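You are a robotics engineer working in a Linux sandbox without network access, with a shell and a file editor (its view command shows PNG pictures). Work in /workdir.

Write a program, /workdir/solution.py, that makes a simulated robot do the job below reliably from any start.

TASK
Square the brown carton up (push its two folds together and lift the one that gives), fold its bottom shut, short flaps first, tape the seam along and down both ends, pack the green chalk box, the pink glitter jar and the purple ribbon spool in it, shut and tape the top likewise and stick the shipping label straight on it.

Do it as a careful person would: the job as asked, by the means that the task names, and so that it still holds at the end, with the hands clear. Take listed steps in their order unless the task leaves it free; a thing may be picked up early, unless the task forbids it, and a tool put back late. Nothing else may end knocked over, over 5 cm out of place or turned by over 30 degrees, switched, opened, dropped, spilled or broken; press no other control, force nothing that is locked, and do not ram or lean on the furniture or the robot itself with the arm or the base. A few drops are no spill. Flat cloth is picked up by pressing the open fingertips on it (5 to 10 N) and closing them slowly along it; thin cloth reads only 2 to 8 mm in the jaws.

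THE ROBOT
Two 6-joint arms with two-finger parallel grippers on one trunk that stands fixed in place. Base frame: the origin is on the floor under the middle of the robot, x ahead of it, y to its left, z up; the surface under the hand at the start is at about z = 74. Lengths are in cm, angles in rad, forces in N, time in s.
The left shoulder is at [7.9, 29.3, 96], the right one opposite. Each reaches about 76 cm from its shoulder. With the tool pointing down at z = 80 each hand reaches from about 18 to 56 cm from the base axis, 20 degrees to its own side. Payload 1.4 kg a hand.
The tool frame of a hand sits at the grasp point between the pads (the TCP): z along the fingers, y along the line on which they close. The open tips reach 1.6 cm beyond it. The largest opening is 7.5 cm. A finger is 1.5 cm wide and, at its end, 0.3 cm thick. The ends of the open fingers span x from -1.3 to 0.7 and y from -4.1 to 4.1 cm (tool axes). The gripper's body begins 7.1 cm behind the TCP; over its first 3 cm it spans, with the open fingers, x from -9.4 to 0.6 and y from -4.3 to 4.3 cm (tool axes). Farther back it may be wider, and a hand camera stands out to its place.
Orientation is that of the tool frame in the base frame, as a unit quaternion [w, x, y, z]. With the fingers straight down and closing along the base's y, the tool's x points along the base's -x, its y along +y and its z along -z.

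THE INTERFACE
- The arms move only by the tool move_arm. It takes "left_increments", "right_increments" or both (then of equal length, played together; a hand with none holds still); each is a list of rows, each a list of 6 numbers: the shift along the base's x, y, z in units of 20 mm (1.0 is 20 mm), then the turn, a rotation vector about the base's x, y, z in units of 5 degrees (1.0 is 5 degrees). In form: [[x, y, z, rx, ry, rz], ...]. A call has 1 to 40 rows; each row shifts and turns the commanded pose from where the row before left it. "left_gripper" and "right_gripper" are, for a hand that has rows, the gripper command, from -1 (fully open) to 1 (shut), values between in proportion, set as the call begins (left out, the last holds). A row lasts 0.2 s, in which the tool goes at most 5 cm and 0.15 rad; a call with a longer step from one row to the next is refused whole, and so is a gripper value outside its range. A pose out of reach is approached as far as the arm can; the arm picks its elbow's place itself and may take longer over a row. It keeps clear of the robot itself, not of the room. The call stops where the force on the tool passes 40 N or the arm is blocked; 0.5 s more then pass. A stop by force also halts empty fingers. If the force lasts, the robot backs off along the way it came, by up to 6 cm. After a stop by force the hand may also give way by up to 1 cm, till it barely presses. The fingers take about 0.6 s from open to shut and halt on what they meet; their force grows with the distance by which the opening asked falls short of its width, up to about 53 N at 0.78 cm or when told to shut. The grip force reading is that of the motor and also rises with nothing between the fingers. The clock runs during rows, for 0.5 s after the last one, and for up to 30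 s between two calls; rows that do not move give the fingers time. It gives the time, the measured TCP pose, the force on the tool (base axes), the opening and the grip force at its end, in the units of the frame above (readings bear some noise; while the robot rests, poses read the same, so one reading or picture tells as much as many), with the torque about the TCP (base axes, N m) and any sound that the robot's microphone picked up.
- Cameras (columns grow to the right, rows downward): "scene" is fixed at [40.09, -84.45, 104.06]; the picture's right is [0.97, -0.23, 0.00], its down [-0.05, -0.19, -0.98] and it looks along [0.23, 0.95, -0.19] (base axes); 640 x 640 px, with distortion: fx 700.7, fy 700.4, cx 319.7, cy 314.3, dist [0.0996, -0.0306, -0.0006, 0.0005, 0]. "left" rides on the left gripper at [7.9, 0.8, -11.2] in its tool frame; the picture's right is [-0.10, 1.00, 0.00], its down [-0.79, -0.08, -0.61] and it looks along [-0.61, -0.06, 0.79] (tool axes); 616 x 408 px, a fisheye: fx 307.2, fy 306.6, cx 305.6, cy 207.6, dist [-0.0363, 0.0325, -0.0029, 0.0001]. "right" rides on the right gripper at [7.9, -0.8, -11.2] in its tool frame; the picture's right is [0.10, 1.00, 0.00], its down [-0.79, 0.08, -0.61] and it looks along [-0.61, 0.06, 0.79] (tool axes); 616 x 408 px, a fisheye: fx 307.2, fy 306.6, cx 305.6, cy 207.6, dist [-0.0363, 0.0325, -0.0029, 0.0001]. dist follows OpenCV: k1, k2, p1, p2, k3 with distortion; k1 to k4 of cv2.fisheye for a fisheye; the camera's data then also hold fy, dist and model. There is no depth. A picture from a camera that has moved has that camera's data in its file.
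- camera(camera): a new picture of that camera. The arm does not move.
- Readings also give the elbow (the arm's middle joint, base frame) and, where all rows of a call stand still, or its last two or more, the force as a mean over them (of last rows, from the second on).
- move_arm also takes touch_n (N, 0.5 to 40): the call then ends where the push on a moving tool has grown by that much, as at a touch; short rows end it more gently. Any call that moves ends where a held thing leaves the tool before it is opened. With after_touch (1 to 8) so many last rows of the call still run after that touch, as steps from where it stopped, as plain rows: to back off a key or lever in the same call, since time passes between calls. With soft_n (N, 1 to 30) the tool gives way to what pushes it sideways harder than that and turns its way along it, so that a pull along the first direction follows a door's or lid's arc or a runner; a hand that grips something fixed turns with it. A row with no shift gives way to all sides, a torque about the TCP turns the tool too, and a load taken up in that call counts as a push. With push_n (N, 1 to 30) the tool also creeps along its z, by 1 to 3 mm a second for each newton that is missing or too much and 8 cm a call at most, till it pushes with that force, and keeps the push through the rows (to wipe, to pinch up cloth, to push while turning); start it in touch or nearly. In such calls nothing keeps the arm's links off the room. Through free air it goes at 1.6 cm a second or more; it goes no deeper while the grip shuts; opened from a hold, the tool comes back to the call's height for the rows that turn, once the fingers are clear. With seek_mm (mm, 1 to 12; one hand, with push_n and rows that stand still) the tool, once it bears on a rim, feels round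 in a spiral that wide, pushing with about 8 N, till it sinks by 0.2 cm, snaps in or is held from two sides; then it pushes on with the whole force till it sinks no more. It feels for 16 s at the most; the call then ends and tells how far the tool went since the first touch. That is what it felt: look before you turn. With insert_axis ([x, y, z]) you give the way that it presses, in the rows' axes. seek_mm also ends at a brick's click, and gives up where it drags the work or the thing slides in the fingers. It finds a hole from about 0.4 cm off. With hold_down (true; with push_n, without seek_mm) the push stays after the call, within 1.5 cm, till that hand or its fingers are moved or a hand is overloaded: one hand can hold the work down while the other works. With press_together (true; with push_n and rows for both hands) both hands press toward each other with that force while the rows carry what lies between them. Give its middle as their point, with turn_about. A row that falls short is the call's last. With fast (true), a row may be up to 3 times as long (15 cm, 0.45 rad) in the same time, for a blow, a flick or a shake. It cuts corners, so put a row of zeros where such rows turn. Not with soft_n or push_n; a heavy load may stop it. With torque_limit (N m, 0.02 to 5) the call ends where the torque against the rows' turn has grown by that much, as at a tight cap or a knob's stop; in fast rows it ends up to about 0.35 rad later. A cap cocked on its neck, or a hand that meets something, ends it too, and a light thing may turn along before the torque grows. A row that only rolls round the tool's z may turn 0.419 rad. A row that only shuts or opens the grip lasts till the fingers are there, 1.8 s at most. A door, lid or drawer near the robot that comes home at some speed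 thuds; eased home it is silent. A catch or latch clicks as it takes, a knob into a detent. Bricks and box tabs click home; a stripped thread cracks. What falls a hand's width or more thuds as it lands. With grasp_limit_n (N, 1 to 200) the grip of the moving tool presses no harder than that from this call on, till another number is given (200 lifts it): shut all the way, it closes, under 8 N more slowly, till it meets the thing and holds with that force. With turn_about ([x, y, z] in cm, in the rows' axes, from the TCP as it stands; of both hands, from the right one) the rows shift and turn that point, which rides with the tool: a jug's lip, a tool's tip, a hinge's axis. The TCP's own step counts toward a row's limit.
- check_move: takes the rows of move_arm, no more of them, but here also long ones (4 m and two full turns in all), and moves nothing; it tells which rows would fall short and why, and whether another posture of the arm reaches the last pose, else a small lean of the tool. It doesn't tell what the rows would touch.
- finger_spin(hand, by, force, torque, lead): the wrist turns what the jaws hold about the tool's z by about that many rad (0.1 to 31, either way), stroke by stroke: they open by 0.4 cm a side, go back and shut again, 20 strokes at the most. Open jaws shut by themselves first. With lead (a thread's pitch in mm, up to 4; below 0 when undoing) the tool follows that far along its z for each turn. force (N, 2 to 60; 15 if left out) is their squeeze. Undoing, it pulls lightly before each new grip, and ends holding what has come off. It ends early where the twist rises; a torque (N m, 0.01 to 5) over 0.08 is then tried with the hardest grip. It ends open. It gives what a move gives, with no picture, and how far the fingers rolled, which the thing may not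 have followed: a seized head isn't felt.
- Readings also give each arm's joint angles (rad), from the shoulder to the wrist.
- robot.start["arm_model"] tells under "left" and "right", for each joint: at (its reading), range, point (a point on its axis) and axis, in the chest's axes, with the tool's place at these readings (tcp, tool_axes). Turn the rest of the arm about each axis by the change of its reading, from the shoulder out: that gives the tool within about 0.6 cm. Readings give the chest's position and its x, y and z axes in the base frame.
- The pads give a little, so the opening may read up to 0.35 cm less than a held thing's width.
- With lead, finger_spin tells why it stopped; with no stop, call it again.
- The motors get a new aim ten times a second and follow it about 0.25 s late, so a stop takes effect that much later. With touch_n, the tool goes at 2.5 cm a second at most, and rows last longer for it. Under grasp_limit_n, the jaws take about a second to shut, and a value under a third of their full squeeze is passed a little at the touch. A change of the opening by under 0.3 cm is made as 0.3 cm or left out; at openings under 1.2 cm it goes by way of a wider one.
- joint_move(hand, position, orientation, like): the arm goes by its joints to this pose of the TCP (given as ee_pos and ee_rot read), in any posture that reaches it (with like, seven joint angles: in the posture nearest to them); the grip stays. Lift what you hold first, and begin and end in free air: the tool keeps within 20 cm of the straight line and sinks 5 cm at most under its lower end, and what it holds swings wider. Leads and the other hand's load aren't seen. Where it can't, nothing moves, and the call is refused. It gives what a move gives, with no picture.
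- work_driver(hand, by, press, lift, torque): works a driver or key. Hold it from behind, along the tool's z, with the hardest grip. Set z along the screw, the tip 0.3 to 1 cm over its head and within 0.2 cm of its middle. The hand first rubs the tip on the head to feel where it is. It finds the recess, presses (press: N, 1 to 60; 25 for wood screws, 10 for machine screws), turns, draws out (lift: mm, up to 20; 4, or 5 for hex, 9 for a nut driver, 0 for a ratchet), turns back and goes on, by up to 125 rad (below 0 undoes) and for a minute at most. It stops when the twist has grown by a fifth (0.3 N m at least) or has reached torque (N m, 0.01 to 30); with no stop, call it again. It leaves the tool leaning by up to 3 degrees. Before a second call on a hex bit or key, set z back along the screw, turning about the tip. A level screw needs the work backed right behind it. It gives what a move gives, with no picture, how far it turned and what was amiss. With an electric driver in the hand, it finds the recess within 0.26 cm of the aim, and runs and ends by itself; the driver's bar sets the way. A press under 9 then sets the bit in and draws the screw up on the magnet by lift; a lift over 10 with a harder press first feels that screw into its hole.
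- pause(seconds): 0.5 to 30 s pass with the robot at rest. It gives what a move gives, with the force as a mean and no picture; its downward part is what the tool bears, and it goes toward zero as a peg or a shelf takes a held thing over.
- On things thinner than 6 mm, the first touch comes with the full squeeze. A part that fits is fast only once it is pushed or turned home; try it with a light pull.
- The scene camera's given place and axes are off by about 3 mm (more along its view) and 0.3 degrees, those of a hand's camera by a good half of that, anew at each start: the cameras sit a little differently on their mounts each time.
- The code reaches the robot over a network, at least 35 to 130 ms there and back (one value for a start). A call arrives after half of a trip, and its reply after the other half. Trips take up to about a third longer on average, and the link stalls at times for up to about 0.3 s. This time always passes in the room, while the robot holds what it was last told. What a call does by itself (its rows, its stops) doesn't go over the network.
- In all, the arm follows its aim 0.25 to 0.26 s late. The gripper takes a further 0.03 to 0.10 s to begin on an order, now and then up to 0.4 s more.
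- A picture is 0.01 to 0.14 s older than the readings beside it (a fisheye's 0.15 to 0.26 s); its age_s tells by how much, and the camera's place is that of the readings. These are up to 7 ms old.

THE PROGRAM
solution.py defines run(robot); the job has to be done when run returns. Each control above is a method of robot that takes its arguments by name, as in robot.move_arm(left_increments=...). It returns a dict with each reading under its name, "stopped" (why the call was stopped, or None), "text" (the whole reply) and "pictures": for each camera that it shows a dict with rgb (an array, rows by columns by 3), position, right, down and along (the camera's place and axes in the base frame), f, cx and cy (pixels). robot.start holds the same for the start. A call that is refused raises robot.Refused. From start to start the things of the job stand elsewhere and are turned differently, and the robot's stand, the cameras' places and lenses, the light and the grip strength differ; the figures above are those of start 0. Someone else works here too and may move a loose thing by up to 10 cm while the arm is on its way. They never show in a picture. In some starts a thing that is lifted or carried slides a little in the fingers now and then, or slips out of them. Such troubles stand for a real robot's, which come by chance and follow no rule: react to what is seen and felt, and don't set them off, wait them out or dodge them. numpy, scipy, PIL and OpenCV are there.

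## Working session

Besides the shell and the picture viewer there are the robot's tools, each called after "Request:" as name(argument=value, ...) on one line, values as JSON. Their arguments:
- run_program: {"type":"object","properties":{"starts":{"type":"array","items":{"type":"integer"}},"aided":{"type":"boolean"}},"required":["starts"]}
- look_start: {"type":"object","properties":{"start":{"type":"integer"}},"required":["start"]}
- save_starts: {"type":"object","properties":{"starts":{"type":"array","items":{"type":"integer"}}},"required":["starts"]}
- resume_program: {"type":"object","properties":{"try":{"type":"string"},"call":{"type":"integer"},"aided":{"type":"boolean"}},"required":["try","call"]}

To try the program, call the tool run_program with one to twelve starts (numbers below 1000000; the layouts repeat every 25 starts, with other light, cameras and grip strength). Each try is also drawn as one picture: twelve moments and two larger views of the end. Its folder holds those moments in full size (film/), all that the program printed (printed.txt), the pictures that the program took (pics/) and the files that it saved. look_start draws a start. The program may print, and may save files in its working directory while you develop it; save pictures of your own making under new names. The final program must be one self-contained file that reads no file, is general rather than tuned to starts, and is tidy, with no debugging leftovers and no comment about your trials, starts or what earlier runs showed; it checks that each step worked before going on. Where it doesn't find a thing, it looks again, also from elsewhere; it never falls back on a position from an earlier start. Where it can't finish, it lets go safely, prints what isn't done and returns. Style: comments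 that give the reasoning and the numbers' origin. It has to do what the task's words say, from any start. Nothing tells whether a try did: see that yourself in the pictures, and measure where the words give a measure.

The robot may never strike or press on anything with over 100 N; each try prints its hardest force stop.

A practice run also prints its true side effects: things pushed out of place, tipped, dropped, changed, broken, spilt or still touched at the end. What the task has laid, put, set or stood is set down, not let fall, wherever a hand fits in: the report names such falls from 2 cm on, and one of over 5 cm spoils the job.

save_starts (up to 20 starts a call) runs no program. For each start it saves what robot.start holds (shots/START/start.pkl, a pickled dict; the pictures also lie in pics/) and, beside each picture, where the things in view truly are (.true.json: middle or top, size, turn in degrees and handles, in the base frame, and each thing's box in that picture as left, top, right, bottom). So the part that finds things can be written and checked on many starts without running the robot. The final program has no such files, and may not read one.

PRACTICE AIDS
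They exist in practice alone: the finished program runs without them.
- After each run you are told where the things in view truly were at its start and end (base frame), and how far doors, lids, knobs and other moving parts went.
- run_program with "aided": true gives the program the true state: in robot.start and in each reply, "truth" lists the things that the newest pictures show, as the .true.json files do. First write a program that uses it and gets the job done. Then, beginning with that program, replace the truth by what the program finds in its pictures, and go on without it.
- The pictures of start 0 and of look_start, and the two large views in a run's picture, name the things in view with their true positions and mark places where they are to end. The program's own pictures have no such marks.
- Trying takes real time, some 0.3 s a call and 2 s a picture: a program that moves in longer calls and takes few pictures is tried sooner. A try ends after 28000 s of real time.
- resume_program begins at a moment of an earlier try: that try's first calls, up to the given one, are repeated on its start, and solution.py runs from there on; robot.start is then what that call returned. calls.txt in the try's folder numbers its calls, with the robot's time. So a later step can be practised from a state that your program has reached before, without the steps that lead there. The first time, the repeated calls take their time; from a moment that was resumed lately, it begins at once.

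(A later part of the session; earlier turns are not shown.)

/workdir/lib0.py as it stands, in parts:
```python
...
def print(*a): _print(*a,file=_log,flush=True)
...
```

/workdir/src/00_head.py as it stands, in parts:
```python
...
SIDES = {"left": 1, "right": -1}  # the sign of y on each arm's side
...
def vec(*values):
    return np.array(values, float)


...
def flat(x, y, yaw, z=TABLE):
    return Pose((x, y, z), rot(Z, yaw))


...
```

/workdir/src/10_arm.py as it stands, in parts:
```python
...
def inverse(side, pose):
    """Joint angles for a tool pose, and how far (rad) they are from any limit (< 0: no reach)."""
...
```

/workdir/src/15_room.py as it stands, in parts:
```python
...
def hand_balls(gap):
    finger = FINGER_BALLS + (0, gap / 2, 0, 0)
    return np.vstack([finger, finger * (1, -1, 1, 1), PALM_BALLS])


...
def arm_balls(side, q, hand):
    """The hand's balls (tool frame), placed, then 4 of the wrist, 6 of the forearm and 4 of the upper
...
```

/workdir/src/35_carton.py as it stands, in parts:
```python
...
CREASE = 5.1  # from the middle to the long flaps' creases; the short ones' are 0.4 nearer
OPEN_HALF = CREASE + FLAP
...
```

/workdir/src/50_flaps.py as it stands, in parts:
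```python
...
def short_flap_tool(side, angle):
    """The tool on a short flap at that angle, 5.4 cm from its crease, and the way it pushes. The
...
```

```bash
cd /workdir; cat src/50_flaps.py; for k in 146 149 109; do echo "## $k"; awk '/===== 4/,/===== 5/' runs/104_start$k/log.txt | cut -c1-190 | head -60; done
```

```text
# ---------------------------------------------------------------- flaps
# Tool poses are in the carton's lid frame.

OVERBEND = 138  # a crease that is held there for some seconds springs back to about level


def straddle(side, angle):
    """The jaws' opening on a short flap. The left hand leans away from it, so that a flap that lags
    would jam between its fingers unless they are well apart; later they must clear the other hand."""
    return 3.5 if side == "right" else np.interp(angle, (55, 105), (5.0, 3.0))


def short_flap_tool(side, angle):
    """The tool on a short flap at that angle, 5.4 cm from its crease, and the way it pushes. The
    fingers straddle the flap and one pad pushes: on anything slipperier the tube slides askew."""
    inward = -SIDES[side] * X
    along, normal = inward * sind(angle) + Z * cosd(angle), inward * cosd(angle) - Z * sind(angle)
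    point = -10.17 * inward - 0.4 * Z + 5.4 * along - 0.2 * normal
    if side == "right":
        R = aslant(95, np.interp(angle, (0, 60, 90, 150), (33, 25, 25, 22)))
    else:  # it has to lean toward its shoulder, so it rolls to keep its flank off the wall
        R = aslant(0, np.interp(angle, (0, 45, 105, 150), (40, 36, 34, 25))) @ rot(Z, np.interp(angle, (45, 120), (90, 20)))
    return tip_at(point, R, vec(0.2, -straddle(side, angle) / 2, 1.6)), normal


def fold_short(rig, carton):
    """Both hands fold both short flaps at once, so that their pushes on the light carton cancel."""
    lid, first = carton.lid(), dict(zip(("left", "right"), np.clip(carton.flaps[:2] - 8, 0, 80)))

    def angle(side, stage):  # a flap that is partly folded already has less far to go
        return np.interp(stage, (0, OVERBEND), (first[side], OVERBEND))

    def at(side, stage, out=0.0, up=0.0):
        return lid @ (short_flap_tool(side, angle(side, stage))[0] + vec(SIDES[side] * out, 0, up))

    def gaps(stage):
        return {side: straddle(side, angle(side, stage)) for side in SIDES}

    # The fingers come down wide open, some 3 cm to either side of the flaps' edges.
    for side in SIDES:
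        travel(rig, side, eased(rig, side, at(side, 0, 2, 4)), gap=6.0)
    rig.settle(*SIDES, within=0.3)
    confirm(rig, carton)
    rig.play({side: rig.line(side, at(side, 0, 2), speed=0.8) for side in SIDES})
    st(rig, 'astride')  # DEV
    if max(rig.lag(side)[2] for side in SIDES) > 1.0:
        raise Trouble("a finger has landed on a flap")
    rig.play({side: rig.line(side, at(side, 0), speed=0.4) for side in SIDES}, gaps(0))
    now, forces = 0, dict.fromkeys(SIDES, 3.0)
    for goal in (9, 22, 35, 45, 58, 75, 105, OVERBEND):
        normals = {side: lid.R @ short_flap_tool(side, angle(side, goal))[1] for side in SIDES}
        for _ in range(3):
            stages = np.linspace(now, goal, max(3, int((goal - now) / 5)) + 1)[1:]
            rig.play({side: [at(side, stage) for stage in stages] for side in SIDES}, gaps(goal),
                     {side: forces[side] * normals[side] for side in SIDES})
            # A hand that lags pushes harder: the arm yields 1 cm to 1.2 N across the fingers.
            now, behind = goal, {side: -rig.lag(side) @ normals[side] for side in SIDES}
            for side in SIDES:
                forces[side] = np.clip(forces[side] + np.clip(1.2 * behind[side], -1.5, 2), 1, 8.5 if goal < 100 else 6)
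            showbox(rig, f'{goal} behind {f1(behind.values())} F {f1(forces.values())}')  # DEV
            if max(behind.values()) < 0.9:
                break
        if max(behind.values()) > 1.6 + (goal == OVERBEND):  # the last few degrees do not matter
            break  # a flap has caught; the next look shows what is left to do
    else:
        carton.flaps[:2] = 90
        rig.robot.pause(seconds=8)
    back = np.linspace(now - 8, 85 if now == OVERBEND else 0, 7)
    rig.play({side: [at(side, stage) for stage in back] for side in SIDES}, pushes=dict.fromkeys(SIDES, NO_PUSH))
    rig.play({side: rig.line(side, eased(rig, side, rig.aim(side) + (3 * Z - 5 * rig.aim(side).R[:, 2]))) for side in SIDES})


def long_flap_tool(g, angle, back=0.0):
    """The left hand pinching the left upper corner of a long flap (g = 1: the near one)."""
    along = -g * Y * sind(angle) + Z * cosd(angle)
    fingers = -X * cosd(17) - along * sind(17)
    return Pose(vec(9.0, 7.15 * g, 0) + 5.4 * along - back * fingers, axes(fingers, x=-along))


def crease_long(rig, carton, g):
    """Rolls a long flap in; it springs back to 40 degrees. A pinch turns it by torque alone,
    where a push from the side would slide the light carton away."""
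    k = 2 if g > 0 else 3
    lid, first = carton.lid() @ Pose((7.3 * g * sind(carton.shear), 0, 0)), np.clip(carton.flaps[k], -10, 20)

    def through(*angles):
        return {"left": [lid @ long_flap_tool(g, angle) for angle in np.linspace(*angles)]}

    park(rig, "right")
    travel(rig, "left", lid @ long_flap_tool(g, first, 5), gap=5.0)
    confirm(rig, carton)
    rig.go("left", lid @ long_flap_tool(g, first), speed=1.0)
    rig.grip("left", 0)
    st(rig, 'shut', 'left')  # DEV
    rig.play(through(first, first, 2), pushes={"left": -3.8 * Z})
    rig.play(through(first, 76, 20), rest=12)
    showbox(rig)  # DEV
    carton.flaps[k] = 40
    rig.play(through(72, 46, 7), pushes={"left": NO_PUSH})
    rig.grip("left", 3.0)
    rig.go("left", lid @ long_flap_tool(g, 46, 5), speed=1.2)


EDGE = vec(0.5, 0, 1.6)  # the fingertips' straight edge, which touches when the hand leans its way

HOLD = 11.5  # N; the creases yield to about 10, and at 14 the robot takes the arm for blocked


def holding_tool(z, lean):
    return tip_at(vec(6.5, 0, z), aslant(0, lean + max(0, z - 2)), EDGE)


def hold_shut(rig, carton):
    """Presses both creased long flaps down with the left hand's fingers, one on each."""
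    lid = carton.lid()
    # The steeper the hand, the less its soft wrist bends.
    lean = next((lean for lean in range(28, 36, 2) if all(rig.margin("left", lid @ holding_tool(z, lean)) > 0.1 for z in (2, 7.5))), 36)
    travel(rig, "left", lid @ holding_tool(7.5, lean), gap=7.5)
    confirm(rig, carton)
    rig.go("left", lid @ holding_tool(3.5, lean), speed=0.7)
    rig.go("left", lid @ holding_tool(2, lean), speed=0.4, gap=4.0, push=-4 * Z)
    # The fingers now stay as they are: closing, they would drag one flap over the other.
    rig.go("left", lid @ holding_tool(0.2, lean), speed=0.25, push=-HOLD * Z, rest=3)
    st(rig, f'down {lean}', 'left'); showbox(rig)  # DEV
    if (rig.where("left")(EDGE) - lid.p)[2] > 1.6:
        raise Trouble("the long flaps do not go down")
## 146
===== 4 fold its bottom
  confirm [-0.1  0.2  0.9] 0.93 0.92
#178 astride l tip 38.4 -5.3 97.6 lag 0.1 0.1 -0.2 (0 0 0) F (0 1 2) g 5.95
#178 astride r tip 53.6 -19.9 96.1 lag -0.0 0.0 -0.3 (0 1 0) F (6 1 1) g 6.02
  #180 9 behind -0.1 -0.2 F 2.9 2.8 box 45.7 -12.6 86.1 yaw 137 z (0 0 -10) wall 85.6 B 10,11,0,-4 T 0,0,0,0
  #181 22 behind 0.4 0.6 F 3.4 3.5 box 45.7 -12.6 86.1 yaw 137 z (0 0 -10) wall 85.7 B 16,14,0,-4 T 0,0,0,0
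  #182 35 behind 0.3 1.1 F 3.7 4.8 box 45.8 -12.6 86.1 yaw 136 z (0 0 -10) wall 85.7 B 30,21,0,-4 T 0,0,0,0
  #183 35 behind 0.1 0.3 F 3.8 5.2 box 45.7 -12.6 86.1 yaw 136 z (0 0 -10) wall 86.1 B 32,32,0,-4 T 0,0,0,0
  #184 45 behind 0.1 -0.4 F 4.0 4.8 box 45.7 -12.6 86.1 yaw 136 z (0 0 -10) wall 86.1 B 42,50,0,-4 T 0,0,0,0
  #185 58 behind -0.1 -0.2 F 3.9 4.5 box 45.7 -12.6 86.1 yaw 136 z (0 0 -10) wall 86.1 B 57,61,-1,-4 T 0,0,0,0
  #186 75 behind 0.3 -0.3 F 4.2 4.2 box 45.7 -12.7 86.1 yaw 136 z (0 0 -10) wall 86.6 B 71,79,-2,-5 T 0,0,0,0
  #187 105 behind -0.3 -0.6 F 3.9 3.5 box 45.9 -12.8 86.1 yaw 135 z (0 0 -10) wall 87.2 B 115,113,-2,-5 T 0,0,0,0
  #188 138 behind -0.0 -0.5 F 3.9 2.9 box 45.9 -12.8 86.1 yaw 136 z (0 0 -10) wall 86.5 B 148,144,-2,-5 T 0,0,0,1
  STOP 190 row 6 (row 6: the arm would meet the other arm; short by 1.2 cm and 0.105 rad)
TROUBLE row 6 (row 6: the arm would meet the other arm; short by 1.2 cm and 0.105 rad) ['fold_short:rig.play({side: [at(side, stage) for sta']
  catch up 202 left False [-0.3 -1.   1.3] [ 0.7 -1.8 -1.6]
  catch up 204 right False [-0.2  0.8  1.2] [ 0.3 -1.9  0.5]
  #210 SEE 43.8 -11.9 136.6 S sh 1 (10 90 -5 -5) q 0.94 | err 0.0 0.1 0.0 1 wall 87.2 B 95,96,-2,-5 T 0,0,1,-
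  confirm [-0.1  0.1  0.2] 0.94 0.94
  #223 SEE 46.5 -13.6 136.1 S sh 2 (50 90 0 -5) q 0.93 | err 0.0 0.2 0.0 1 wall 87.2 B 89,87,0,-5 T 0,-,1,1
  catch up 224 left True [ 0.  -0.7  5.6] [-8.  -4.6 -0.7]
  STOP 225 row 1 (row 1: the arm would meet the other arm; short by 2.0 cm and 0.052 rad)
  ERR 226 left [0.077, -0.068, -0.162, 0.079] travel
  STOP 227 row 12 (row 12: the arm would meet the other arm; short by 2.7 cm and 0.052 rad)
  catch up 229 left False [ 0.4 -1.   5.7] [-7.8 -5.5 -0.1]
  STOP 230 row 1 (row 1: the arm would meet the other arm; short by 2.8 cm and 0.087 rad)
  ERR 231 left [0.068, -0.069, -0.162, 0.086] travel
TROUBLE an arm would meet the robot ['fold_short:travel(rig, side, eased(rig, side, at(si', 'travel:raise NoWay("an arm would meet the robot']
  ERR 233 left [0.039, -0.175, -0.071, 0.082] travel
  catch up 233 left False [ 0.2  0.5 -7. ] [-8.8  2.4 -5.1]
  #240 SEE 46.4 -13.5 135.7 S sh 1 (-5 90 0 -5) q 0.93 | err -0.1 0.2 0.0 1 wall 87.2 B 89,87,0,-5 T 0,0,1,-
  catch up 242 right True [ 0.2 -0.3  2.1] [ 0.4 -2.3 -0.1]
  confirm [ 0.5  3.7 -2.2] 0.88 0.83
#248 astride l tip 38.5 -6.4 97.7 lag -0.3 -0.0 -0.1 (0 0 0) F (2 -2 3) g 6.02
#248 astride r tip 50.3 -17.1 91.7 lag 0.1 -0.1 -0.4 (0 1 0) F (-1 -1 14) g 5.95
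  ERR 250 right [-0.008, 0.034, 0.073, 0.155] fold_short
  #250 9 behind -0.5 -0.0 F 2.5 3.0 box 47.6 -11.9 86.4 yaw 143 z (1 1 -10) wall 87.2 B 90,90,90,-5 T -,2,16,0
  ERR 251 right [-0.009, 0.036, 0.085, 0.159] fold_short
  #251 22 behind -0.3 0.1 F 2.1 3.1 box 47.8 -11.6 86.1 yaw 143 z (0 0 -10) wall 87.2 B 90,90,90,-5 T -,2,18,0
  ERR 252 right [-0.009, 0.04, 0.085, 0.161] fold_short
  #252 35 behind -0.3 0.2 F 1.8 3.4 box 47.9 -11.4 85.9 yaw 143 z (0 0 -10) wall 87.2 B 90,90,90,-5 T -,2,19,0
  ERR 253 right [-0.01, 0.044, 0.099, 0.148] fold_short
  #253 45 behind -0.3 0.6 F 1.4 4.2 box 47.9 -11.4 85.9 yaw 143 z (0 0 -10) wall 87.2 B 90,90,90,-5 T -,2,19,0
  ERR 254 right [-0.017, 0.057, 0.1, 0.137] fold_short
  #254 58 behind -0.3 0.9 F 1.0 5.3 box 47.9 -11.4 85.9 yaw 143 z (0 0 -10) wall 87.2 B 90,90,90,-5 T -,2,19,0
  ERR 255 right [-0.019, 0.063, 0.107, 0.14] fold_short
  #255 58 behind -0.2 1.0 F 1.0 6.5 box 47.9 -11.4 85.9 yaw 143 z (0 0 -10) wall 87.2 B 90,90,90,-5 T -,2,19,0
  ERR 256 right [-0.023, 0.069, 0.108, 0.144] fold_short
  #256 58 behind -0.2 0.9 F 1.0 7.6 box 47.9 -11.4 85.9 yaw 143 z (0 0 -10) wall 87.2 B 90,90,90,-5 T -,2,19,0
  #257 75 behind -0.4 1.1 F 1.0 8.5 box 47.9 -11.4 85.9 yaw 143 z (0 0 -10) wall 87.2 B 90,90,90,-5 T 0,2,19,-
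  #258 75 behind -0.4 1.1 F 1.0 8.5 box 47.9 -11.4 85.9 yaw 143 z (0 0 -10) wall 87.3 B 90,90,90,-5 T 0,2,19,-
  #259 75 behind -0.4 1.1 F 1.0 8.5 box 47.9 -11.4 85.9 yaw 143 z (0 0 -10) wall 87.3 B 90,90,90,-5 T 0,2,19,-
  STOP 260 row 2 (row 2: the arm would meet the other arm; short by 0.5 cm and 0.07 rad)
TROUBLE row 2 (row 2: the arm would meet the other arm; short by 0.5 cm and 0.07 rad) ['fold_short:rig.play({side: [at(side, stage) for sta']
  ERR 267 right [0.024, -0.017, -0.142, 0.1] try_step
  ERR 269 right [0.025, 0.003, -0.246, 0.041] try_step
  ERR 271 right [0.026, 0.012, -0.324, 0.018] try_step
  ERR 272 right [0.021, 0.036, -0.406, 0.038] try_step
  ERR 273 right [0.026, 0.069, -0.47, 0.045] try_step
  ERR 274 right [0.025, 0.126, -0.537, 0.071] try_step
## 149
===== 4 fold its bottom
  STOP 185 row 15 (row 15: the arm would meet the other arm; short by 0.9 cm and 0.035 rad)
  STOP 187 row 15 (row 15: the arm would meet the other arm; short by 1.4 cm and 0.052 rad)
  STOP 189 row 15 (row 15: the arm would meet the other arm; short by 2.0 cm and 0.07 rad)
TROUBLE an arm would meet the robot ['fold_short:travel(rig, side, eased(rig, side, at(si', 'travel:raise NoWay("an arm would meet the robot']
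  catch up 192 left False [ 0.5 -0.5 -0.3] [-0.1 -0.4  0.2]
  #199 SEE 45.5 -15.5 135.3 S sh 2 (-5 0 0 0) q 0.95 | err 0.1 0.2 0.0 2 wall 86.1 B 0,0,0,-3 T 0,0,1,1
  confirm [0.1 0.2 0.7] 0.95 0.94
#205 astride l tip 37.8 -8.5 97.8 lag -0.1 -0.2 0.0 (0 0 0) F (1 0 3) g 6.04
#205 astride r tip 53.2 -22.9 96.2 lag 0.1 -0.1 -0.2 (0 1 0) F (5 0 1) g 5.95
  #207 9 behind -0.1 -0.2 F 2.9 2.7 box 45.1 -15.5 86.1 yaw 138 z (0 0 -10) wall 86.0 B 9,11,0,-3 T 0,0,1,1
  #208 22 behind 0.4 0.7 F 3.4 3.5 box 45.1 -15.6 86.1 yaw 138 z (0 0 -10) wall 86.1 B 16,13,0,-3 T 0,0,1,1
  #209 35 behind 0.6 1.2 F 4.1 5.0 box 45.1 -15.6 86.1 yaw 138 z (0 0 -10) wall 86.0 B 21,18,0,-3 T 0,0,1,1
  #210 35 behind 0.6 0.5 F 4.8 5.6 box 45.1 -15.6 86.1 yaw 138 z (0 0 -10) wall 86.0 B 22,28,0,-3 T 0,0,1,1
  #211 45 behind 0.3 0.3 F 5.2 6.0 box 45.0 -15.6 86.1 yaw 138 z (0 0 -10) wall 86.0 B 38,42,0,-3 T 0,0,1,0
  #212 58 behind -0.0 -0.5 F 5.1 5.4 box 45.1 -15.6 86.1 yaw 138 z (0 0 -10) wall 86.3 B 58,67,-1,-3 T 0,0,1,0
  #213 75 behind 0.6 -0.6 F 5.8 4.7 box 45.5 -16.3 86.1 yaw 139 z (0 0 -10) wall 90.9 B 65,87,-1,-3 T 0,0,2,0
  #214 105 behind -0.7 -0.7 F 4.9 3.9 box 45.9 -16.5 86.1 yaw 138 z (0 0 -10) wall 90.6 B 136,112,-2,-3 T 0,0,1,0
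  ERR 215 left [-0.006, 0.078, -0.012, 0.142] fold_short
  #215 138 behind 0.8 -0.8 F 5.9 3.0 box 45.9 -16.5 86.1 yaw 138 z (0 0 -10) wall 90.4 B 146,141,-2,-3 T 0,0,1,0
  #223 SEE 44.6 -15.8 138.0 S sh 1 (90 90 0 0) q 0.93 | err -0.0 0.5 0.0 2 wall 87.2 B 93,89,-2,-3 T 0,0,1,-
  confirm [-0.  -0.   0.3] 0.94 0.94
  #236 SEE 46.4 -16.5 136.4 S sh 1 (85 90 0 0) q 0.95 | err 0.1 0.3 0.0 1 wall 87.4 B 88,84,0,-3 T 0,-,1,1
  confirm [0.1 0.2 0.1] 0.92 0.91
#241 shut l tip 45.8 -6.0 96.3 lag -0.2 0.2 0.0 (0 0 1) F (-2 2 1) g 0.25
  #243  box 46.0 -16.7 86.2 yaw 137 z (0 0 -10) wall 89.5 B 89,89,0,76 T 0,-,0,1
  #251 SEE 46.3 -16.6 134.7 S sh -1 (85 90 0 40) q 0.95 | err 0.0 0.3 0.0 2 wall 89.2 B 88,86,0,41 T 0,0,0,1
  confirm [0.1 0.1 0.6] 0.92 0.91
#256 shut l tip 35.9 -16.4 96.5 lag -0.2 0.1 0.3 (0 -1 0) F (-2 2 1) g 0.25
  #258  box 45.9 -17.0 86.1 yaw 135 z (0 0 -10) wall 88.6 B 89,88,75,40 T 0,0,0,1
  #266 SEE 46.2 -16.9 134.0 S sh -1 (85 90 35 40) q 0.94 | err 0.1 0.3 0.0 1 wall 89.3 B 88,86,40,40 T 0,0,0,-
CKPT 5 266 565.3
===== 5 tape its bottom
## 109
===== 4 fold its bottom
  confirm [ 0.   0.  -0.1] 0.93 0.93
#161 astride l tip 37.2 -5.9 97.6 lag -0.0 0.1 -0.2 (0 0 0) F (0 1 1) g 5.96
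#161 astride r tip 52.5 -20.4 96.0 lag -0.1 0.0 -0.3 (0 1 0) F (4 0 3) g 6.02
  #163 9 behind -0.1 -0.3 F 2.9 2.7 box 44.7 -12.9 86.1 yaw 137 z (0 0 -10) wall 86.3 B 10,10,0,-3 T 0,0,0,1
  #164 22 behind 0.3 0.6 F 3.2 3.4 box 44.7 -13.0 86.1 yaw 136 z (0 0 -10) wall 86.9 B 18,12,0,-3 T 0,0,1,1
  #165 35 behind 0.5 1.3 F 3.8 4.9 box 44.7 -13.0 86.1 yaw 136 z (0 0 -10) wall 86.9 B 24,16,0,-3 T 0,0,1,1
  #166 35 behind 0.5 0.8 F 4.4 5.8 box 44.7 -13.0 86.1 yaw 136 z (0 0 -10) wall 86.9 B 24,24,0,-3 T 0,0,1,1
  #167 45 behind 0.3 -0.2 F 4.7 5.6 box 44.7 -13.0 86.1 yaw 136 z (0 0 -10) wall 86.9 B 39,48,0,-3 T 0,0,1,1
  #168 58 behind -0.1 -0.5 F 4.5 4.9 box 44.7 -13.1 86.1 yaw 136 z (0 0 -10) wall 87.8 B 59,68,0,-3 T 0,0,1,1
  #169 75 behind 0.6 -0.5 F 5.3 4.3 box 45.1 -13.6 86.1 yaw 137 z (0 0 -10) wall 92.6 B 65,86,0,-3 T 0,0,1,0
  #170 105 behind -0.8 -0.7 F 4.3 3.4 box 45.4 -13.8 86.1 yaw 137 z (0 0 -10) wall 92.6 B 138,114,-2,-3 T 0,0,1,0
  #171 138 behind 1.2 -0.8 F 5.7 2.5 box 45.5 -13.7 86.1 yaw 137 z (0 0 -10) wall 91.9 B 145,143,-2,-3 T 0,0,1,0
  ERR 172 left [0.002, 0.052, 0.042, 0.145] fold_short
  #172 138 behind 1.2 -0.7 F 6.0 1.6 box 45.5 -13.7 86.2 yaw 138 z (0 0 -10) wall 91.5 B 145,142,-2,-3 T 0,0,1,0
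  ERR 173 left [0.002, 0.054, 0.043, 0.152] fold_short
  #173 138 behind 1.1 -0.5 F 6.0 1.0 box 45.5 -13.6 86.2 yaw 138 z (0 0 -10) wall 91.0 B 146,142,-2,-3 T 0,0,1,0
  STOP 175 row 7 (row 7: the arm would meet the other arm; short by 1.0 cm and 0.07 rad)
TROUBLE row 7 (row 7: the arm would meet the other arm; short by 1.0 cm and 0.07 rad) ['fold_short:rig.play({side: [at(side, stage) for sta']
  catch up 187 left False [-0.3 -0.4  1.3] [ 0.7 -1.6 -0.4]
  catch up 189 right False [-0.   0.2  1. ] [ 0.1 -1.   0.4]
  #195 SEE 42.9 -13.4 143.7 S sh 1 (90 90 0 0) q 0.93 | err -0.0 0.1 0.0 0 wall 87.2 B 88,85,-2,-3 T 0,0,1,-
  confirm [-0.  -0.2  1. ] 0.92 0.91
  #208 SEE 46.4 -13.8 135.7 S sh 1 (85 90 0 0) q 0.94 | err 0.1 0.1 0.0 0 wall 87.2 B 88,85,0,-3 T 0,-,1,0
#213 shut l tip 46.1 -3.6 96.0 lag -0.0 0.0 -0.3 (0 0 0) F (-2 3 0) g 0.26
  #215  box 46.1 -14.1 86.2 yaw 136 z (0 0 -10) wall 89.1 B 89,89,0,76 T 0,-,1,0
  #223 SEE 46.4 -14.0 134.8 S sh -1 (85 90 0 40) q 0.94 | err -0.0 0.1 0.0 1 wall 88.7 B 88,87,0,41 T 0,0,1,0
#228 shut l tip 36.2 -13.7 96.1 lag 0.0 0.2 -0.1 (0 0 0) F (-2 3 0) g 0.26
  #230  box 46.3 -14.2 86.2 yaw 134 z (0 0 -10) wall 89.6 B 89,89,75,40 T 0,0,0,1
  #238 SEE 46.7 -14.1 134.7 S sh -1 (85 90 40 40) q 0.94 | err -0.0 0.2 0.0 0 wall 89.4 B 88,86,40,40 T 0,0,0,-
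CKPT 5 238 496.7
===== 5 tape its bottom
```

```bash
cd /workdir; cat > /tmp/t.py <<'EOF'
exec(open('/workdir/tools/dry.py').read())
names=['f']*20+['palm']*9+['body']*3+['p2','arm1','arm2','arm3','cam']+['motor','hub','wr2','wrist']+['fore']*6+['up']*4
def near(lid,stage,gap=(3,3.5),out=0,up=0):
    B=[arm_balls(s,inverse(s,lid@(short_flap_tool(s,stage)[0]+vec(SIDES[s]*out,0,up)))[0],hand_balls(g)) for s,g in zip(SIDES,gap)]
    D=cdist(B[0][:,:3],B[1][:,:3])-B[0][:,3:]-B[1][:,3]; o=np.dstack(np.unravel_index(np.argsort(D,axis=None),D.shape))[0]; seen=[]
    for i,j in o:
        if (names[i],names[j]) not in [s[:2] for s in seen]: seen.append((names[i],names[j],round(D[i,j],1),i,j))
        if len(seen)==3: break
    return seen
for place in ((46.5,-13,137),(44.7,-12.9,137),(45.5,-15.5,135)):
    lid=flat(*place)+(OPEN_HALF+CREASE)*Z; print(place)
    for st_ in (0,45,75,85,92,105,120,138): print('  ',st_,[f'{a}{i}-{b}{j} {d}' for a,b,d,i,j in near(lid,st_)])
EOF
python3 /tmp/t.py; grep -c "would meet the other" runs/09[3-8]*/log.txt | grep -v ":0"
```

```text
(46.5, -13, 137)
   0 ['f1-f7 11.9', 'f3-palm22 12.4', 'motor37-fore43 12.9']
   45 ['f4-f7 4.1', 'f5-palm22 4.5', 'palm22-palm25 5.5']
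   75 ['f8-palm22 0.7', 'f5-f7 0.8', 'palm25-palm25 1.7']
   85 ['f8-palm25 0.0', 'f5-f7 0.5', 'palm25-palm25 1.0']
   92 ['f8-palm25 -0.4', 'palm28-palm25 0.5', 'f5-f7 0.7']
   105 ['f9-palm25 -0.9', 'palm28-palm25 -0.1', 'f9-body29 0.4']
   120 ['f9-palm25 -0.8', 'palm28-palm28 -0.3', 'f9-f8 0.4']
   138 ['f9-palm25 0.2', 'palm28-palm28 0.8', 'f9-f8 1.2']
(44.7, -12.9, 137)
   0 ['f1-f7 11.9', 'f3-palm22 12.4', 'motor37-fore43 13.1']
   45 ['f4-f7 4.1', 'f5-palm22 4.5', 'palm22-palm25 5.5']
   75 ['f8-palm22 0.7', 'f5-f7 0.8', 'palm25-palm25 1.7']
   85 ['f8-palm25 0.0', 'f5-f7 0.5', 'palm25-palm25 1.0']
   92 ['f8-palm25 -0.4', 'palm28-palm25 0.5', 'f5-f7 0.7']
   105 ['f9-palm25 -0.9', 'palm28-palm25 -0.1', 'f9-body29 0.4']
   120 ['f9-palm25 -0.8', 'palm28-palm28 -0.3', 'f9-f8 0.4']
   138 ['f9-palm25 0.2', 'palm28-palm28 0.8', 'f9-f8 1.2']
(45.5, -15.5, 135)
   0 ['f1-f7 11.9', 'f3-palm22 12.4', 'motor37-fore43 12.7']
   45 ['f4-f7 4.1', 'f5-palm22 4.5', 'palm22-palm25 5.5']
   75 ['f8-palm22 0.7', 'f5-f7 0.8', 'palm25-palm25 1.7']
   85 ['f8-palm25 0.0', 'f5-f7 0.5', 'palm25-palm25 1.0']
   92 ['f8-palm25 -0.4', 'palm28-palm25 0.5', 'f5-f7 0.7']
   105 ['f9-palm25 -0.9', 'palm28-palm25 -0.1', 'f9-body29 0.4']
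   120 ['f9-palm25 -0.8', 'palm28-palm28 -0.3', 'f9-f8 0.4']
   138 ['f9-palm25 0.2', 'palm28-palm28 0.8', 'f9-f8 1.2']
runs/093_start121/log.txt:2
runs/095_start123/log.txt:3
runs/098_start105/log.txt:3
runs/098_start107/log.txt:3
```

```bash
cd /workdir; cat src/20_view.py src/22_fit.py src/28_look.py
```

```text
# ---------------------------------------------------------------- pictures

# Colours as (log R/G, log B/G) against the grey table, which takes out the light and the
# camera's cast, and the angle (degrees) by which a pixel's hue may differ. Read off pictures.
TINTS = {"card": (0.21, -0.31, 12), "orange": (0.42, -0.8, 12), "blue": (-0.47, 0.42, 20),
         "green": (-0.6, -0.27, 20), "slate": (-0.08, 0.12, 35)}


class View:
    """A picture and its camera: projection both ways, and where each colour is."""

    def __init__(self, picture, arm=None, reading=None):
        self.rgb = np.asarray(picture["rgb"])[..., :3]
        self.focal = vec(picture["f"], picture.get("fy", picture["f"]))
        self.centre = vec(picture["cx"], picture["cy"])
        self.dist = np.array(picture.get("dist", np.zeros(5)), float)
        self.fisheye = picture.get("model") == "fisheye"
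        self.pose = Pose(picture["position"], np.column_stack([picture[k] for k in ("right", "down", "along")]))
        self.arm = arm
        if arm is not None:
            self.mount = reading.inv() @ self.pose
            self.q, self.flex = arm.read, arm.flex(arm.read, arm.push)
            self.pose = self.placed(arm.error)
        self.hidden = np.zeros(self.rgb.shape[:2], np.uint8)
        self.tints = {}

    def placed(self, error):
        return self.arm.true_pose(self.q, self.flex, error) @ self.mount

    def project(self, points, pose=None):
        pose = pose or self.pose
        local, k = (np.atleast_2d(points) - pose.p) @ pose.R, self.dist
        if self.fisheye:
            r = np.hypot(local[:, 0], local[:, 1]) + 1e-9
            t = np.minimum(np.arctan2(r, local[:, 2]), 1.6)
            xy = local[:, :2] * (t * np.polyval([k[3], k[2], k[1], k[0], 1], t * t) / r)[:, None]
        else:
            xy = np.clip(local[:, :2] / np.maximum(local[:, 2:], 1e-3), -1.2, 1.2)
            a, b = xy.T
            r2 = a * a + b * b
            xy = xy * np.polyval([k[4], k[1], k[0], 1], r2)[:, None] + np.column_stack(
                [2 * k[2] * a * b + k[3] * (r2 + 2 * a * a), k[2] * (r2 + 2 * b * b) + 2 * k[3] * a * b])
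        return xy * self.focal + self.centre

    def sample(self, channel, points):
        """A channel's values where points appear; nil outside the picture."""
        return map_coordinates(channel, self.project(points).T[::-1], order=1)

    def hide(self, groups):
        """Marks what the arms cover. groups: lists of balls, each list a convex piece."""
        for balls in groups:
            rays = balls[:, :3] - self.pose.p
            far = np.linalg.norm(rays, axis=1)
            seen = (rays @ self.pose.R[:, 2] > 0.3 * far) & (far > balls[:, 3] + 1)
            if seen.any():
                radii = self.focal[0] * np.tan(np.arcsin(balls[seen, 3] / far[seen]).clip(0, 0.8))
                rims = self.project(balls[seen, :3])[:, None] + radii[:, None, None] * circle(1, 0, 12)[:, :2]
                cv2.fillConvexPoly(self.hidden, cv2.convexHull(rims.reshape(-1, 2).astype(np.int32)), 1)

    def balance(self, last):
        """Measures colours against the table's, or against last where too little of it is in view."""
        rgb = gaussian_filter(self.rgb.astype(np.float32), (0.7, 0.7, 0)) + 3
        spots = table_grid(vec(35, -60), vec(65, 25), 1.0).reshape(-1, 3)
        seen = np.column_stack([self.sample(rgb[..., k] * (1 - self.hidden), spots) for k in range(3)])
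        seen = seen[(seen.min(1) > 60) & (seen.max(1) < (1.35 if last is None else 1.12) * (seen / (1 if last is None else last / last[1])).min(1))]
        self.grey = last
        if len(seen) > 300 or last is None:
            self.grey = np.median(seen[seen[:, 1] > 0.7 * np.percentile(seen[:, 1], 80)], 0) if len(seen) else np.full(3, 140.0)
        rgb /= self.grey
        self.light, self.chroma = rgb[..., 1], np.log(rgb[..., ::2] / rgb[..., 1:2])

    def tint(self, name):
        """For each pixel: 1 where it has that colour, -1 where it has another, 0 where one cannot tell."""
        if name not in self.tints:
            strength = np.linalg.norm(self.chroma, axis=2)
            if name == "white":  # 1.5 times as bright as the table and more; the closing fills in print
                score = 6 * (cv2.morphologyEx(self.light, cv2.MORPH_CLOSE, np.ones((5, 5))) - 1.25 - strength)
            elif name == "table":
                score = np.minimum(25 * (0.09 - strength), 6 * np.minimum(self.light - 0.45, 1.3 - self.light))
            else:
                *colour, spread = TINTS[name]
                along, across = (self.chroma @ np.array([colour, (-colour[1], colour[0])]).T / np.dot(colour, colour)).transpose(2, 0, 1)
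                off = np.degrees(np.abs(np.arctan2(across, along)))
                score = np.minimum(4 * along - (3 if name == "orange" else 2), 3 * (1 - off / spread))
                if name == "slate":
                    score = np.minimum(score, 8 * (0.7 - self.light))
            black = (self.light < 0.5) & (strength < 0.09) | (self.light < 0.1)  # grippers, print, the lens's rim
            self.tints[name] = np.where(black | (self.hidden > 0), 0, np.clip(score, -1, 1)).astype(np.float32)
        return self.tints[name]

    def edges(self, channel, points, outward, along, reach, least):
        """For points on a model's edges: the pixel within reach px where channel drops most
        on the way out, the edge's normal in the picture, and whether the drop is over least."""
        pixels = self.project(points)
        tangent = self.project(points + 0.1 * along) - pixels
        normal = tangent[:, ::-1] * (1, -1) / (np.linalg.norm(tangent, axis=1)[:, None] + 1e-9)
        normal *= np.sign(((self.project(points + 0.1 * outward) - pixels) * normal).sum(1))[:, None]
        t = np.arange(-reach - 2, reach + 2.01, 0.5)
        track = pixels[:, None] + normal[:, None] * t[None, :, None]
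        values = map_coordinates(channel, [track[..., 1], track[..., 0]], order=1, cval=np.nan)
        drop = np.nan_to_num(values[:, :-4] - values[:, 4:])
        i, rows = np.clip(drop.argmax(1), 1, drop.shape[1] - 2), np.arange(len(points))
        a, b, c = drop[rows, i - 1], drop[rows, i], drop[rows, i + 1]
        offset = t[i + 2] + 0.5 * np.clip((a - c) / (2 * (a - 2 * b + c) - 1e-9), -1, 1)
        return pixels + normal * offset[:, None], normal, b > least

    def brown(self):
        """Red less blue: high on card, about nil on the grey table and on the card's dark edges."""
        rgb = self.rgb.astype(np.float32)
        return gaussian_filter(rgb[..., 0] - rgb[..., 2], 0.7)


def sample_edges(segments, spacing=0.7):
    """(start, end, outward) segments as points with their outward and along directions."""
    points, outward, along = [], [], []
    for a, b, out in segments:
        a, b = np.asarray(a, float), np.asarray(b, float)
        for t in np.linspace(0, 1, int(np.linalg.norm(b - a) / spacing) + 2):
            points.append(a + t * (b - a))
            outward.append(out)
            along.append(unit(b - a))
    return np.array(points), np.array(outward, float), np.array(along)


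def table_grid(low, high, step, z=TABLE):
    """Points on a level, as an array by x and y."""
    x, y = np.meshgrid(np.arange(low[0], high[0], step), np.arange(low[1], high[1], step), indexing="ij")
    return np.stack([x, y, np.full_like(x, z)], axis=2)


def circle(radius, z, count=24):
    turn = np.linspace(0, 360, count, endpoint=False)
    return np.column_stack([radius * cosd(turn), radius * sind(turn), np.full(count, z)])


# ---------------------------------------------------------------- fitting models to pictures
# A model is a list of convex parts, (corner points, colour), the nearer ones last.

class Patch:
    """The part of a picture round a thing, redrawn as a pinhole camera aimed at it would see it,
    so that straight edges are straight."""

    def __init__(self, view, centre, radius):
        ray = centre - view.pose.p
        half = np.tan(np.arcsin(min(radius / np.linalg.norm(ray), 0.75)))
        self.view, self.pose = view, Pose(view.pose.p, axes(ray, x=view.pose.R[:, 0]))
        self.size = int(np.clip(2 * half * view.focal[0], 150, 330))
        self.focal = self.size / 2 / half
        u, v = np.meshgrid(*[(np.arange(self.size) - self.size / 2) / self.focal] * 2)
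        source = view.project(self.pose(np.column_stack([u.ravel(), v.ravel(), np.ones(u.size)])))
        self.source, self.tints = source.reshape(self.size, self.size, 2).astype(np.float32), {}

    def tint(self, name):
        if name not in self.tints:
            self.tints[name] = cv2.remap(self.view.tint(name), self.source, None, cv2.INTER_LINEAR)
        return self.tints[name]

    def masks(self, parts):
        """For each colour, the pixels in which the model shows it."""
        colours = list({colour for _, colour in parts})
        canvas = np.zeros((self.size, self.size), np.uint8)
        for points, colour in parts:
            local = (points - self.pose.p) @ self.pose.R
            pixels = local[:, :2] / np.maximum(local[:, 2:], 2) * self.focal + self.size / 2
            cv2.fillConvexPoly(canvas, cv2.convexHull((16 * pixels).astype(np.int32)), colours.index(colour) + 1, shift=4)
        return {colour: (canvas == k + 1).view(np.uint8) for k, colour in enumerate(colours) if colour}

    def evidence(self, parts):
        return sum(cv2.mean(self.tint(colour), mask)[0] * cv2.countNonZero(mask) for colour, mask in self.masks(parts).items())


def agreement(patches, parts):
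    """Of all pixels that have a colour in the model or in the pictures, the share that has it in both."""
    both = either = 0
    for patch in patches:
        masks = patch.masks(parts)
        near = cv2.dilate(sum(masks.values()), np.ones((patch.size // 10,) * 2, np.uint8)) > 0
        for colour, mask in masks.items():
            tint = patch.tint(colour)
            both += ((tint > 0) & (mask > 0)).sum()
            either += ((tint > 0) & near | (tint < 0) & (mask > 0)).sum()
    return both / (either + 100)


def fit(patches, model, guesses, steps):
    """The numbers for which model(*numbers) best covers its colours, and how well it then agrees.
    The six best guesses are improved a little, the best of these to the end."""
    def cost(u):
        return -sum(patch.evidence(model(*u * steps)) for patch in patches)

    def improve(start, scale, tries):
        found = minimize(cost, start, method="Nelder-Mead",
                         options={"initial_simplex": start + scale * np.vstack([0 * start, np.eye(len(start))]),
                                  "maxfev": tries * len(start), "xatol": 0.01, "fatol": np.inf})
        return found.fun, found.x

    best = min((improve(start, 1, 15) for start in sorted(np.divide(guesses, steps), key=cost)[:6]), key=lambda found: found[0])[1]
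    for scale in (-1, 0.3):
        best = improve(best, scale, 40)[1]
    return best * steps, agreement(patches, model(*best * steps))


def patches_of(views, centre, radius, count=4):
    """Patches from the nearest views that show centre and much of what is round it."""
    spots = centre + np.vstack([circle(0.2 * radius, 0, 8), circle(0.5 * radius, 0, 8)])
    shown = {view: view.sample(1.0 - view.hidden, spots).mean() for view in views}
    views = sorted((view for view in views if shown[view] > 0.4), key=lambda view: np.linalg.norm(view.pose.p - centre) / shown[view] ** 2)
    return [Patch(view, centre, radius) for view in views[:count]]


def colour_map(views, colour, grid):
    """The mean evidence of a colour on a grid of points, over the views that see each."""
    seen = np.array([view.sample(view.tint(colour), grid.reshape(-1, 3)) for view in views])
    return (seen.sum(0) / (np.abs(seen).sum(0) + 0.3)).reshape(grid.shape[:2])


def peaks(grid, score, apart, least):
    """The grid points, best first, that have the highest score within apart steps."""
    found = np.argwhere((score == maximum_filter(score, int(apart))) & (score > least))
    return [(grid[i, j], score[i, j]) for i, j in sorted(found, key=lambda peak: -score[tuple(peak)])]


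def blots(views, colour, z, size, area):
    """The three likeliest places where a blot of a colour and about that size lies on a level."""
    step = min(1.0, size / 12)
    grid = table_grid(*area, step, z)
    score = gaussian_filter(np.maximum(colour_map(views, colour, grid), 0), size / 3 / step, mode="constant")
    return [place for place, _ in peaks(grid, score, size / step, max(0.02, 0.3 * score.max()))[:3]]


def rims(views, radius, z, area):
    """The places where a level circle of that radius follows edges in the views, light on dark
    or dark on light, each with the share of the circle that does."""
    step = 0.12  # a pixel at the usual distance
    knots, reach = table_grid(*area, 8 * step, z), int(radius / step) + 3

    def fine(values):
        """Only every eighth point is projected, to save time."""
        return cv2.resize(values.reshape(*knots.shape[:2], -1).astype(np.float32), None, fx=8, fy=8)

    def round_ring(values, weights=1):
        return cv2.filter2D(values, -1, (ring * weights).astype(np.float32), borderType=cv2.BORDER_CONSTANT)

    offsets = step * (np.arange(-reach, reach + 1)[:, None] + 1j * np.arange(-reach, reach + 1))
    ring = np.exp(-((np.abs(offsets) - radius) / step) ** 2)
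    ring /= ring.sum()
    # Doubled angles make the sense of an edge immaterial.
    doubled, total, cover = 2 * np.angle(offsets), 0, 0
    for view in views:
        source = fine(view.project(knots.reshape(-1, 3)))
        light, seen = (cv2.remap(channel, source, None, cv2.INTER_LINEAR) for channel in (view.light, 1 - view.hidden.astype(np.float32)))
        a, b = np.gradient(cv2.GaussianBlur(np.log(light + 0.05), (7, 7), 0.8))
        # A step of 3 % in brightness, about the grain's height, counts half.
        weight = (cv2.erode(seen, np.ones((5, 5))) > 0.99) / (a * a + b * b + 0.012 ** 2)
        score = round_ring((a * a - b * b) * weight, np.cos(doubled)) + round_ring(2 * a * b * weight, np.sin(doubled))
        # Pictures taken from different postures agree to about 0.3 cm.
        total = total + 0.2 * score + 0.8 * cv2.dilate(score, np.ones((3, 3) if len(views) < 3 else (7, 7))).clip(0)
        cover = cover + seen
    return peaks(fine(knots).astype(float), gaussian_filter(total / (0.3 + round_ring(cover)), 1.5), radius / step, 0.2)[:8]


# ---------------------------------------------------------------- looking for things

PARK = {side: Pose((27, 52 * g, 99), rot(Y, -20) @ DOWN) for side, g in SIDES.items()}
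# Till the table has been seen, the arms stay 10 cm above it and short of its far side.
UNKNOWN = {"unseen": (Pose((60, 0, TABLE)), vec(40, 99, 8)), "far side": (Pose((83, 0, TABLE)), vec(20, 99, 28))}
GAZE = unit((-0.34, 0, 0.94))  # a line of sight (tool axes) that passes clear over the fingers


def vantages(rig, side, target, distances, tilts, through=()):
    """Joint angles, line of sight and tool pose of the ways in which a hand's camera can look at
    target from those distances and angles to the vertical, unhindered but by the blocks in through."""
    blocks = [block for name, block in rig.room.items() if name not in through]
    clear, found = clearances(rig, side), []
    for distance, tilt, bearing in product(distances, tilts, range(0, 360, 30)):
        ray = rot(Z, bearing) @ vec(sind(tilt), 0, -cosd(tilt))
        sight = np.array([(*target - back * ray, 1.0) for back in np.arange(3, distance, 1.5)])
        if all(to_block(sight, *block) > 0 for block in blocks):
            for roll in range(0, 360, 30):
                pose = tip_at(target - distance * ray, rot(ray, roll) @ axes(ray, x=X) @ axes(GAZE, x=X).T, CAMERA)
                q, margin = inverse(side, pose)
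                if margin > 0.17 and clear(q).min() > 2:
                    found.append((q, ray, pose))
    return found


def look_from(rig, side, pose):
    travel(rig, side, pose, rest=2)
    return rig.look(side)


def outlooks(rig, side, target, distances=(24, 32, 42), tilts=(10, 30, 50), through=()):
    """Pictures of target, one after the other, each from the handiest place not yet tried."""
    options = vantages(rig, side, target, distances, tilts, through)
    while options:
        _, ray, pose = min(options, key=lambda option: np.abs(option[0] - rig.arms[side].read).sum())
        options = [option for option in options if option[1] @ ray < cosd(25)]
        with suppress(NoWay):
            yield look_from(rig, side, pose)


def block_at(name, pose):
    return pose @ BLOCKS[name][0], BLOCKS[name][1]


def plain(name, pose):
    """Round things have no heading."""
    return pose if name in SHAPES else Pose(pose.p)


def parts_of(name):
    return (name, "label") if name == "feeder" else (name,)


def put(rig, name, pose):
    rig.things[name] = pose = plain(name, pose)
    rig.room.update({part: block_at(part, pose) for part in parts_of(name)})


def recognise(rig, views, name, area=EVERYWHERE):
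    """Notes a thing's place if the views show it. A true fit agrees in 60 to 80 % of the pixels
    or of the rim (print and glare take the rest), a chance one in under 35 %."""
    pose, quality = search(views, name, area, [block for other, block in rig.room.items() if other not in (name, *UNKNOWN)])
    note("  sees", name, pose and numbers_of(pose), quality, len(views))  # DEV
    if quality > 0.4:
        if name in ("flat carton", "chalk box") and name in rig.things and pose.R[:, 0] @ rig.things[name].R[:, 0] < 0:
            pose = pose @ Pose(R=rot(Z, 180))  # their outlines look the same from both ends
        put(rig, name, pose)
    return quality > 0.4


def find(rig, name, side):
    """Looks for a thing round its last place, then all over the table."""
    if name in rig.things:
        middle, views = rig.things[name](CLUES[name][1] if name in CLUES else 2 * Z), []
        for view in islice(outlooks(rig, side, middle, through=parts_of(name)), 4):
            views.append(view)
            if len(views) > 1 and recognise(rig, views, name, (middle[:2] - 16, middle[:2] + 16)):
                return rig.things[name]
    views = []
    for side, g in SIDES.items():
        park(rig, OTHER[side])
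        for x, y in product((40, 60), (5, 30, 55)):
            views += islice(outlooks(rig, side, vec(x, g * y - 15, TABLE + 3), through=["unseen"]), 1)
    if not recognise(rig, views, name):
        raise Trouble(f"the {name} is not to be found")
    return rig.things[name]


def park(rig, side):
    if not alike(rig.aim(side), PARK[side], 3, 10):
        travel(rig, side, PARK[side])


def spotted(rig, side, name):
    """A thing's exact place, if the hand's camera shows it about where it is on record."""
    before, view = rig.things[name], rig.look(side)
    if name in SHAPES:
        now, quality = refine([view], name, [before])
    else:
        now, quality = search([view], name, (before.p[:2] - 5, before.p[:2] + 5))
    note("  hover", rig.robot.n, name, now and numbers_of(before.inv() @ now), quality); showerr(rig, name, now)  # DEV
    if quality < 0.35 or not alike(now, before, 1.5, 8):
        return None
    # The flatter the line of sight, the less it tells of a small thing's distance.
    ray = unit(before.p - view.pose.p) * (1, 1, 0) * (name in ITEMS)
    return now + (before.p - now.p) @ ray * ray


def close_in(rig, side, name, choose, gap, hover=6.0):
    """Takes the open fingers down round a thing, in the grip (in its frame) that choose(its pose)
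    gives, and returns that grip. Someone may move it meanwhile, so the hand looks from above and once
    more when it is down; it does without that only if a search has just found the thing unmoved."""
    def tool(up):
        return eased(rig, side, rig.things[name] @ grip + up * Z)

    unmoved = False
    for _ in range(6):
        grip = choose(rig.things[name])
        travel(rig, side, tool(hover), gap=gap, rest=2)
        now = spotted(rig, side, name)
        if now or unmoved:
            put(rig, name, now or rig.things[name])
            rig.go(side, tool(2.5))
            rig.settle(side)
            rig.go(side, tool(0), speed=0.6, rest=2)
            if rig.lag(side)[2] < 0.7 and (spotted(rig, side, name) or unmoved):
                return grip
            rise(rig, side, hover, speed=1.2)
        before = rig.things[name]
        unmoved = alike(find(rig, name, side), before, 1.5, 6)
    raise Trouble(f"the {name} does not stay in its place")
```

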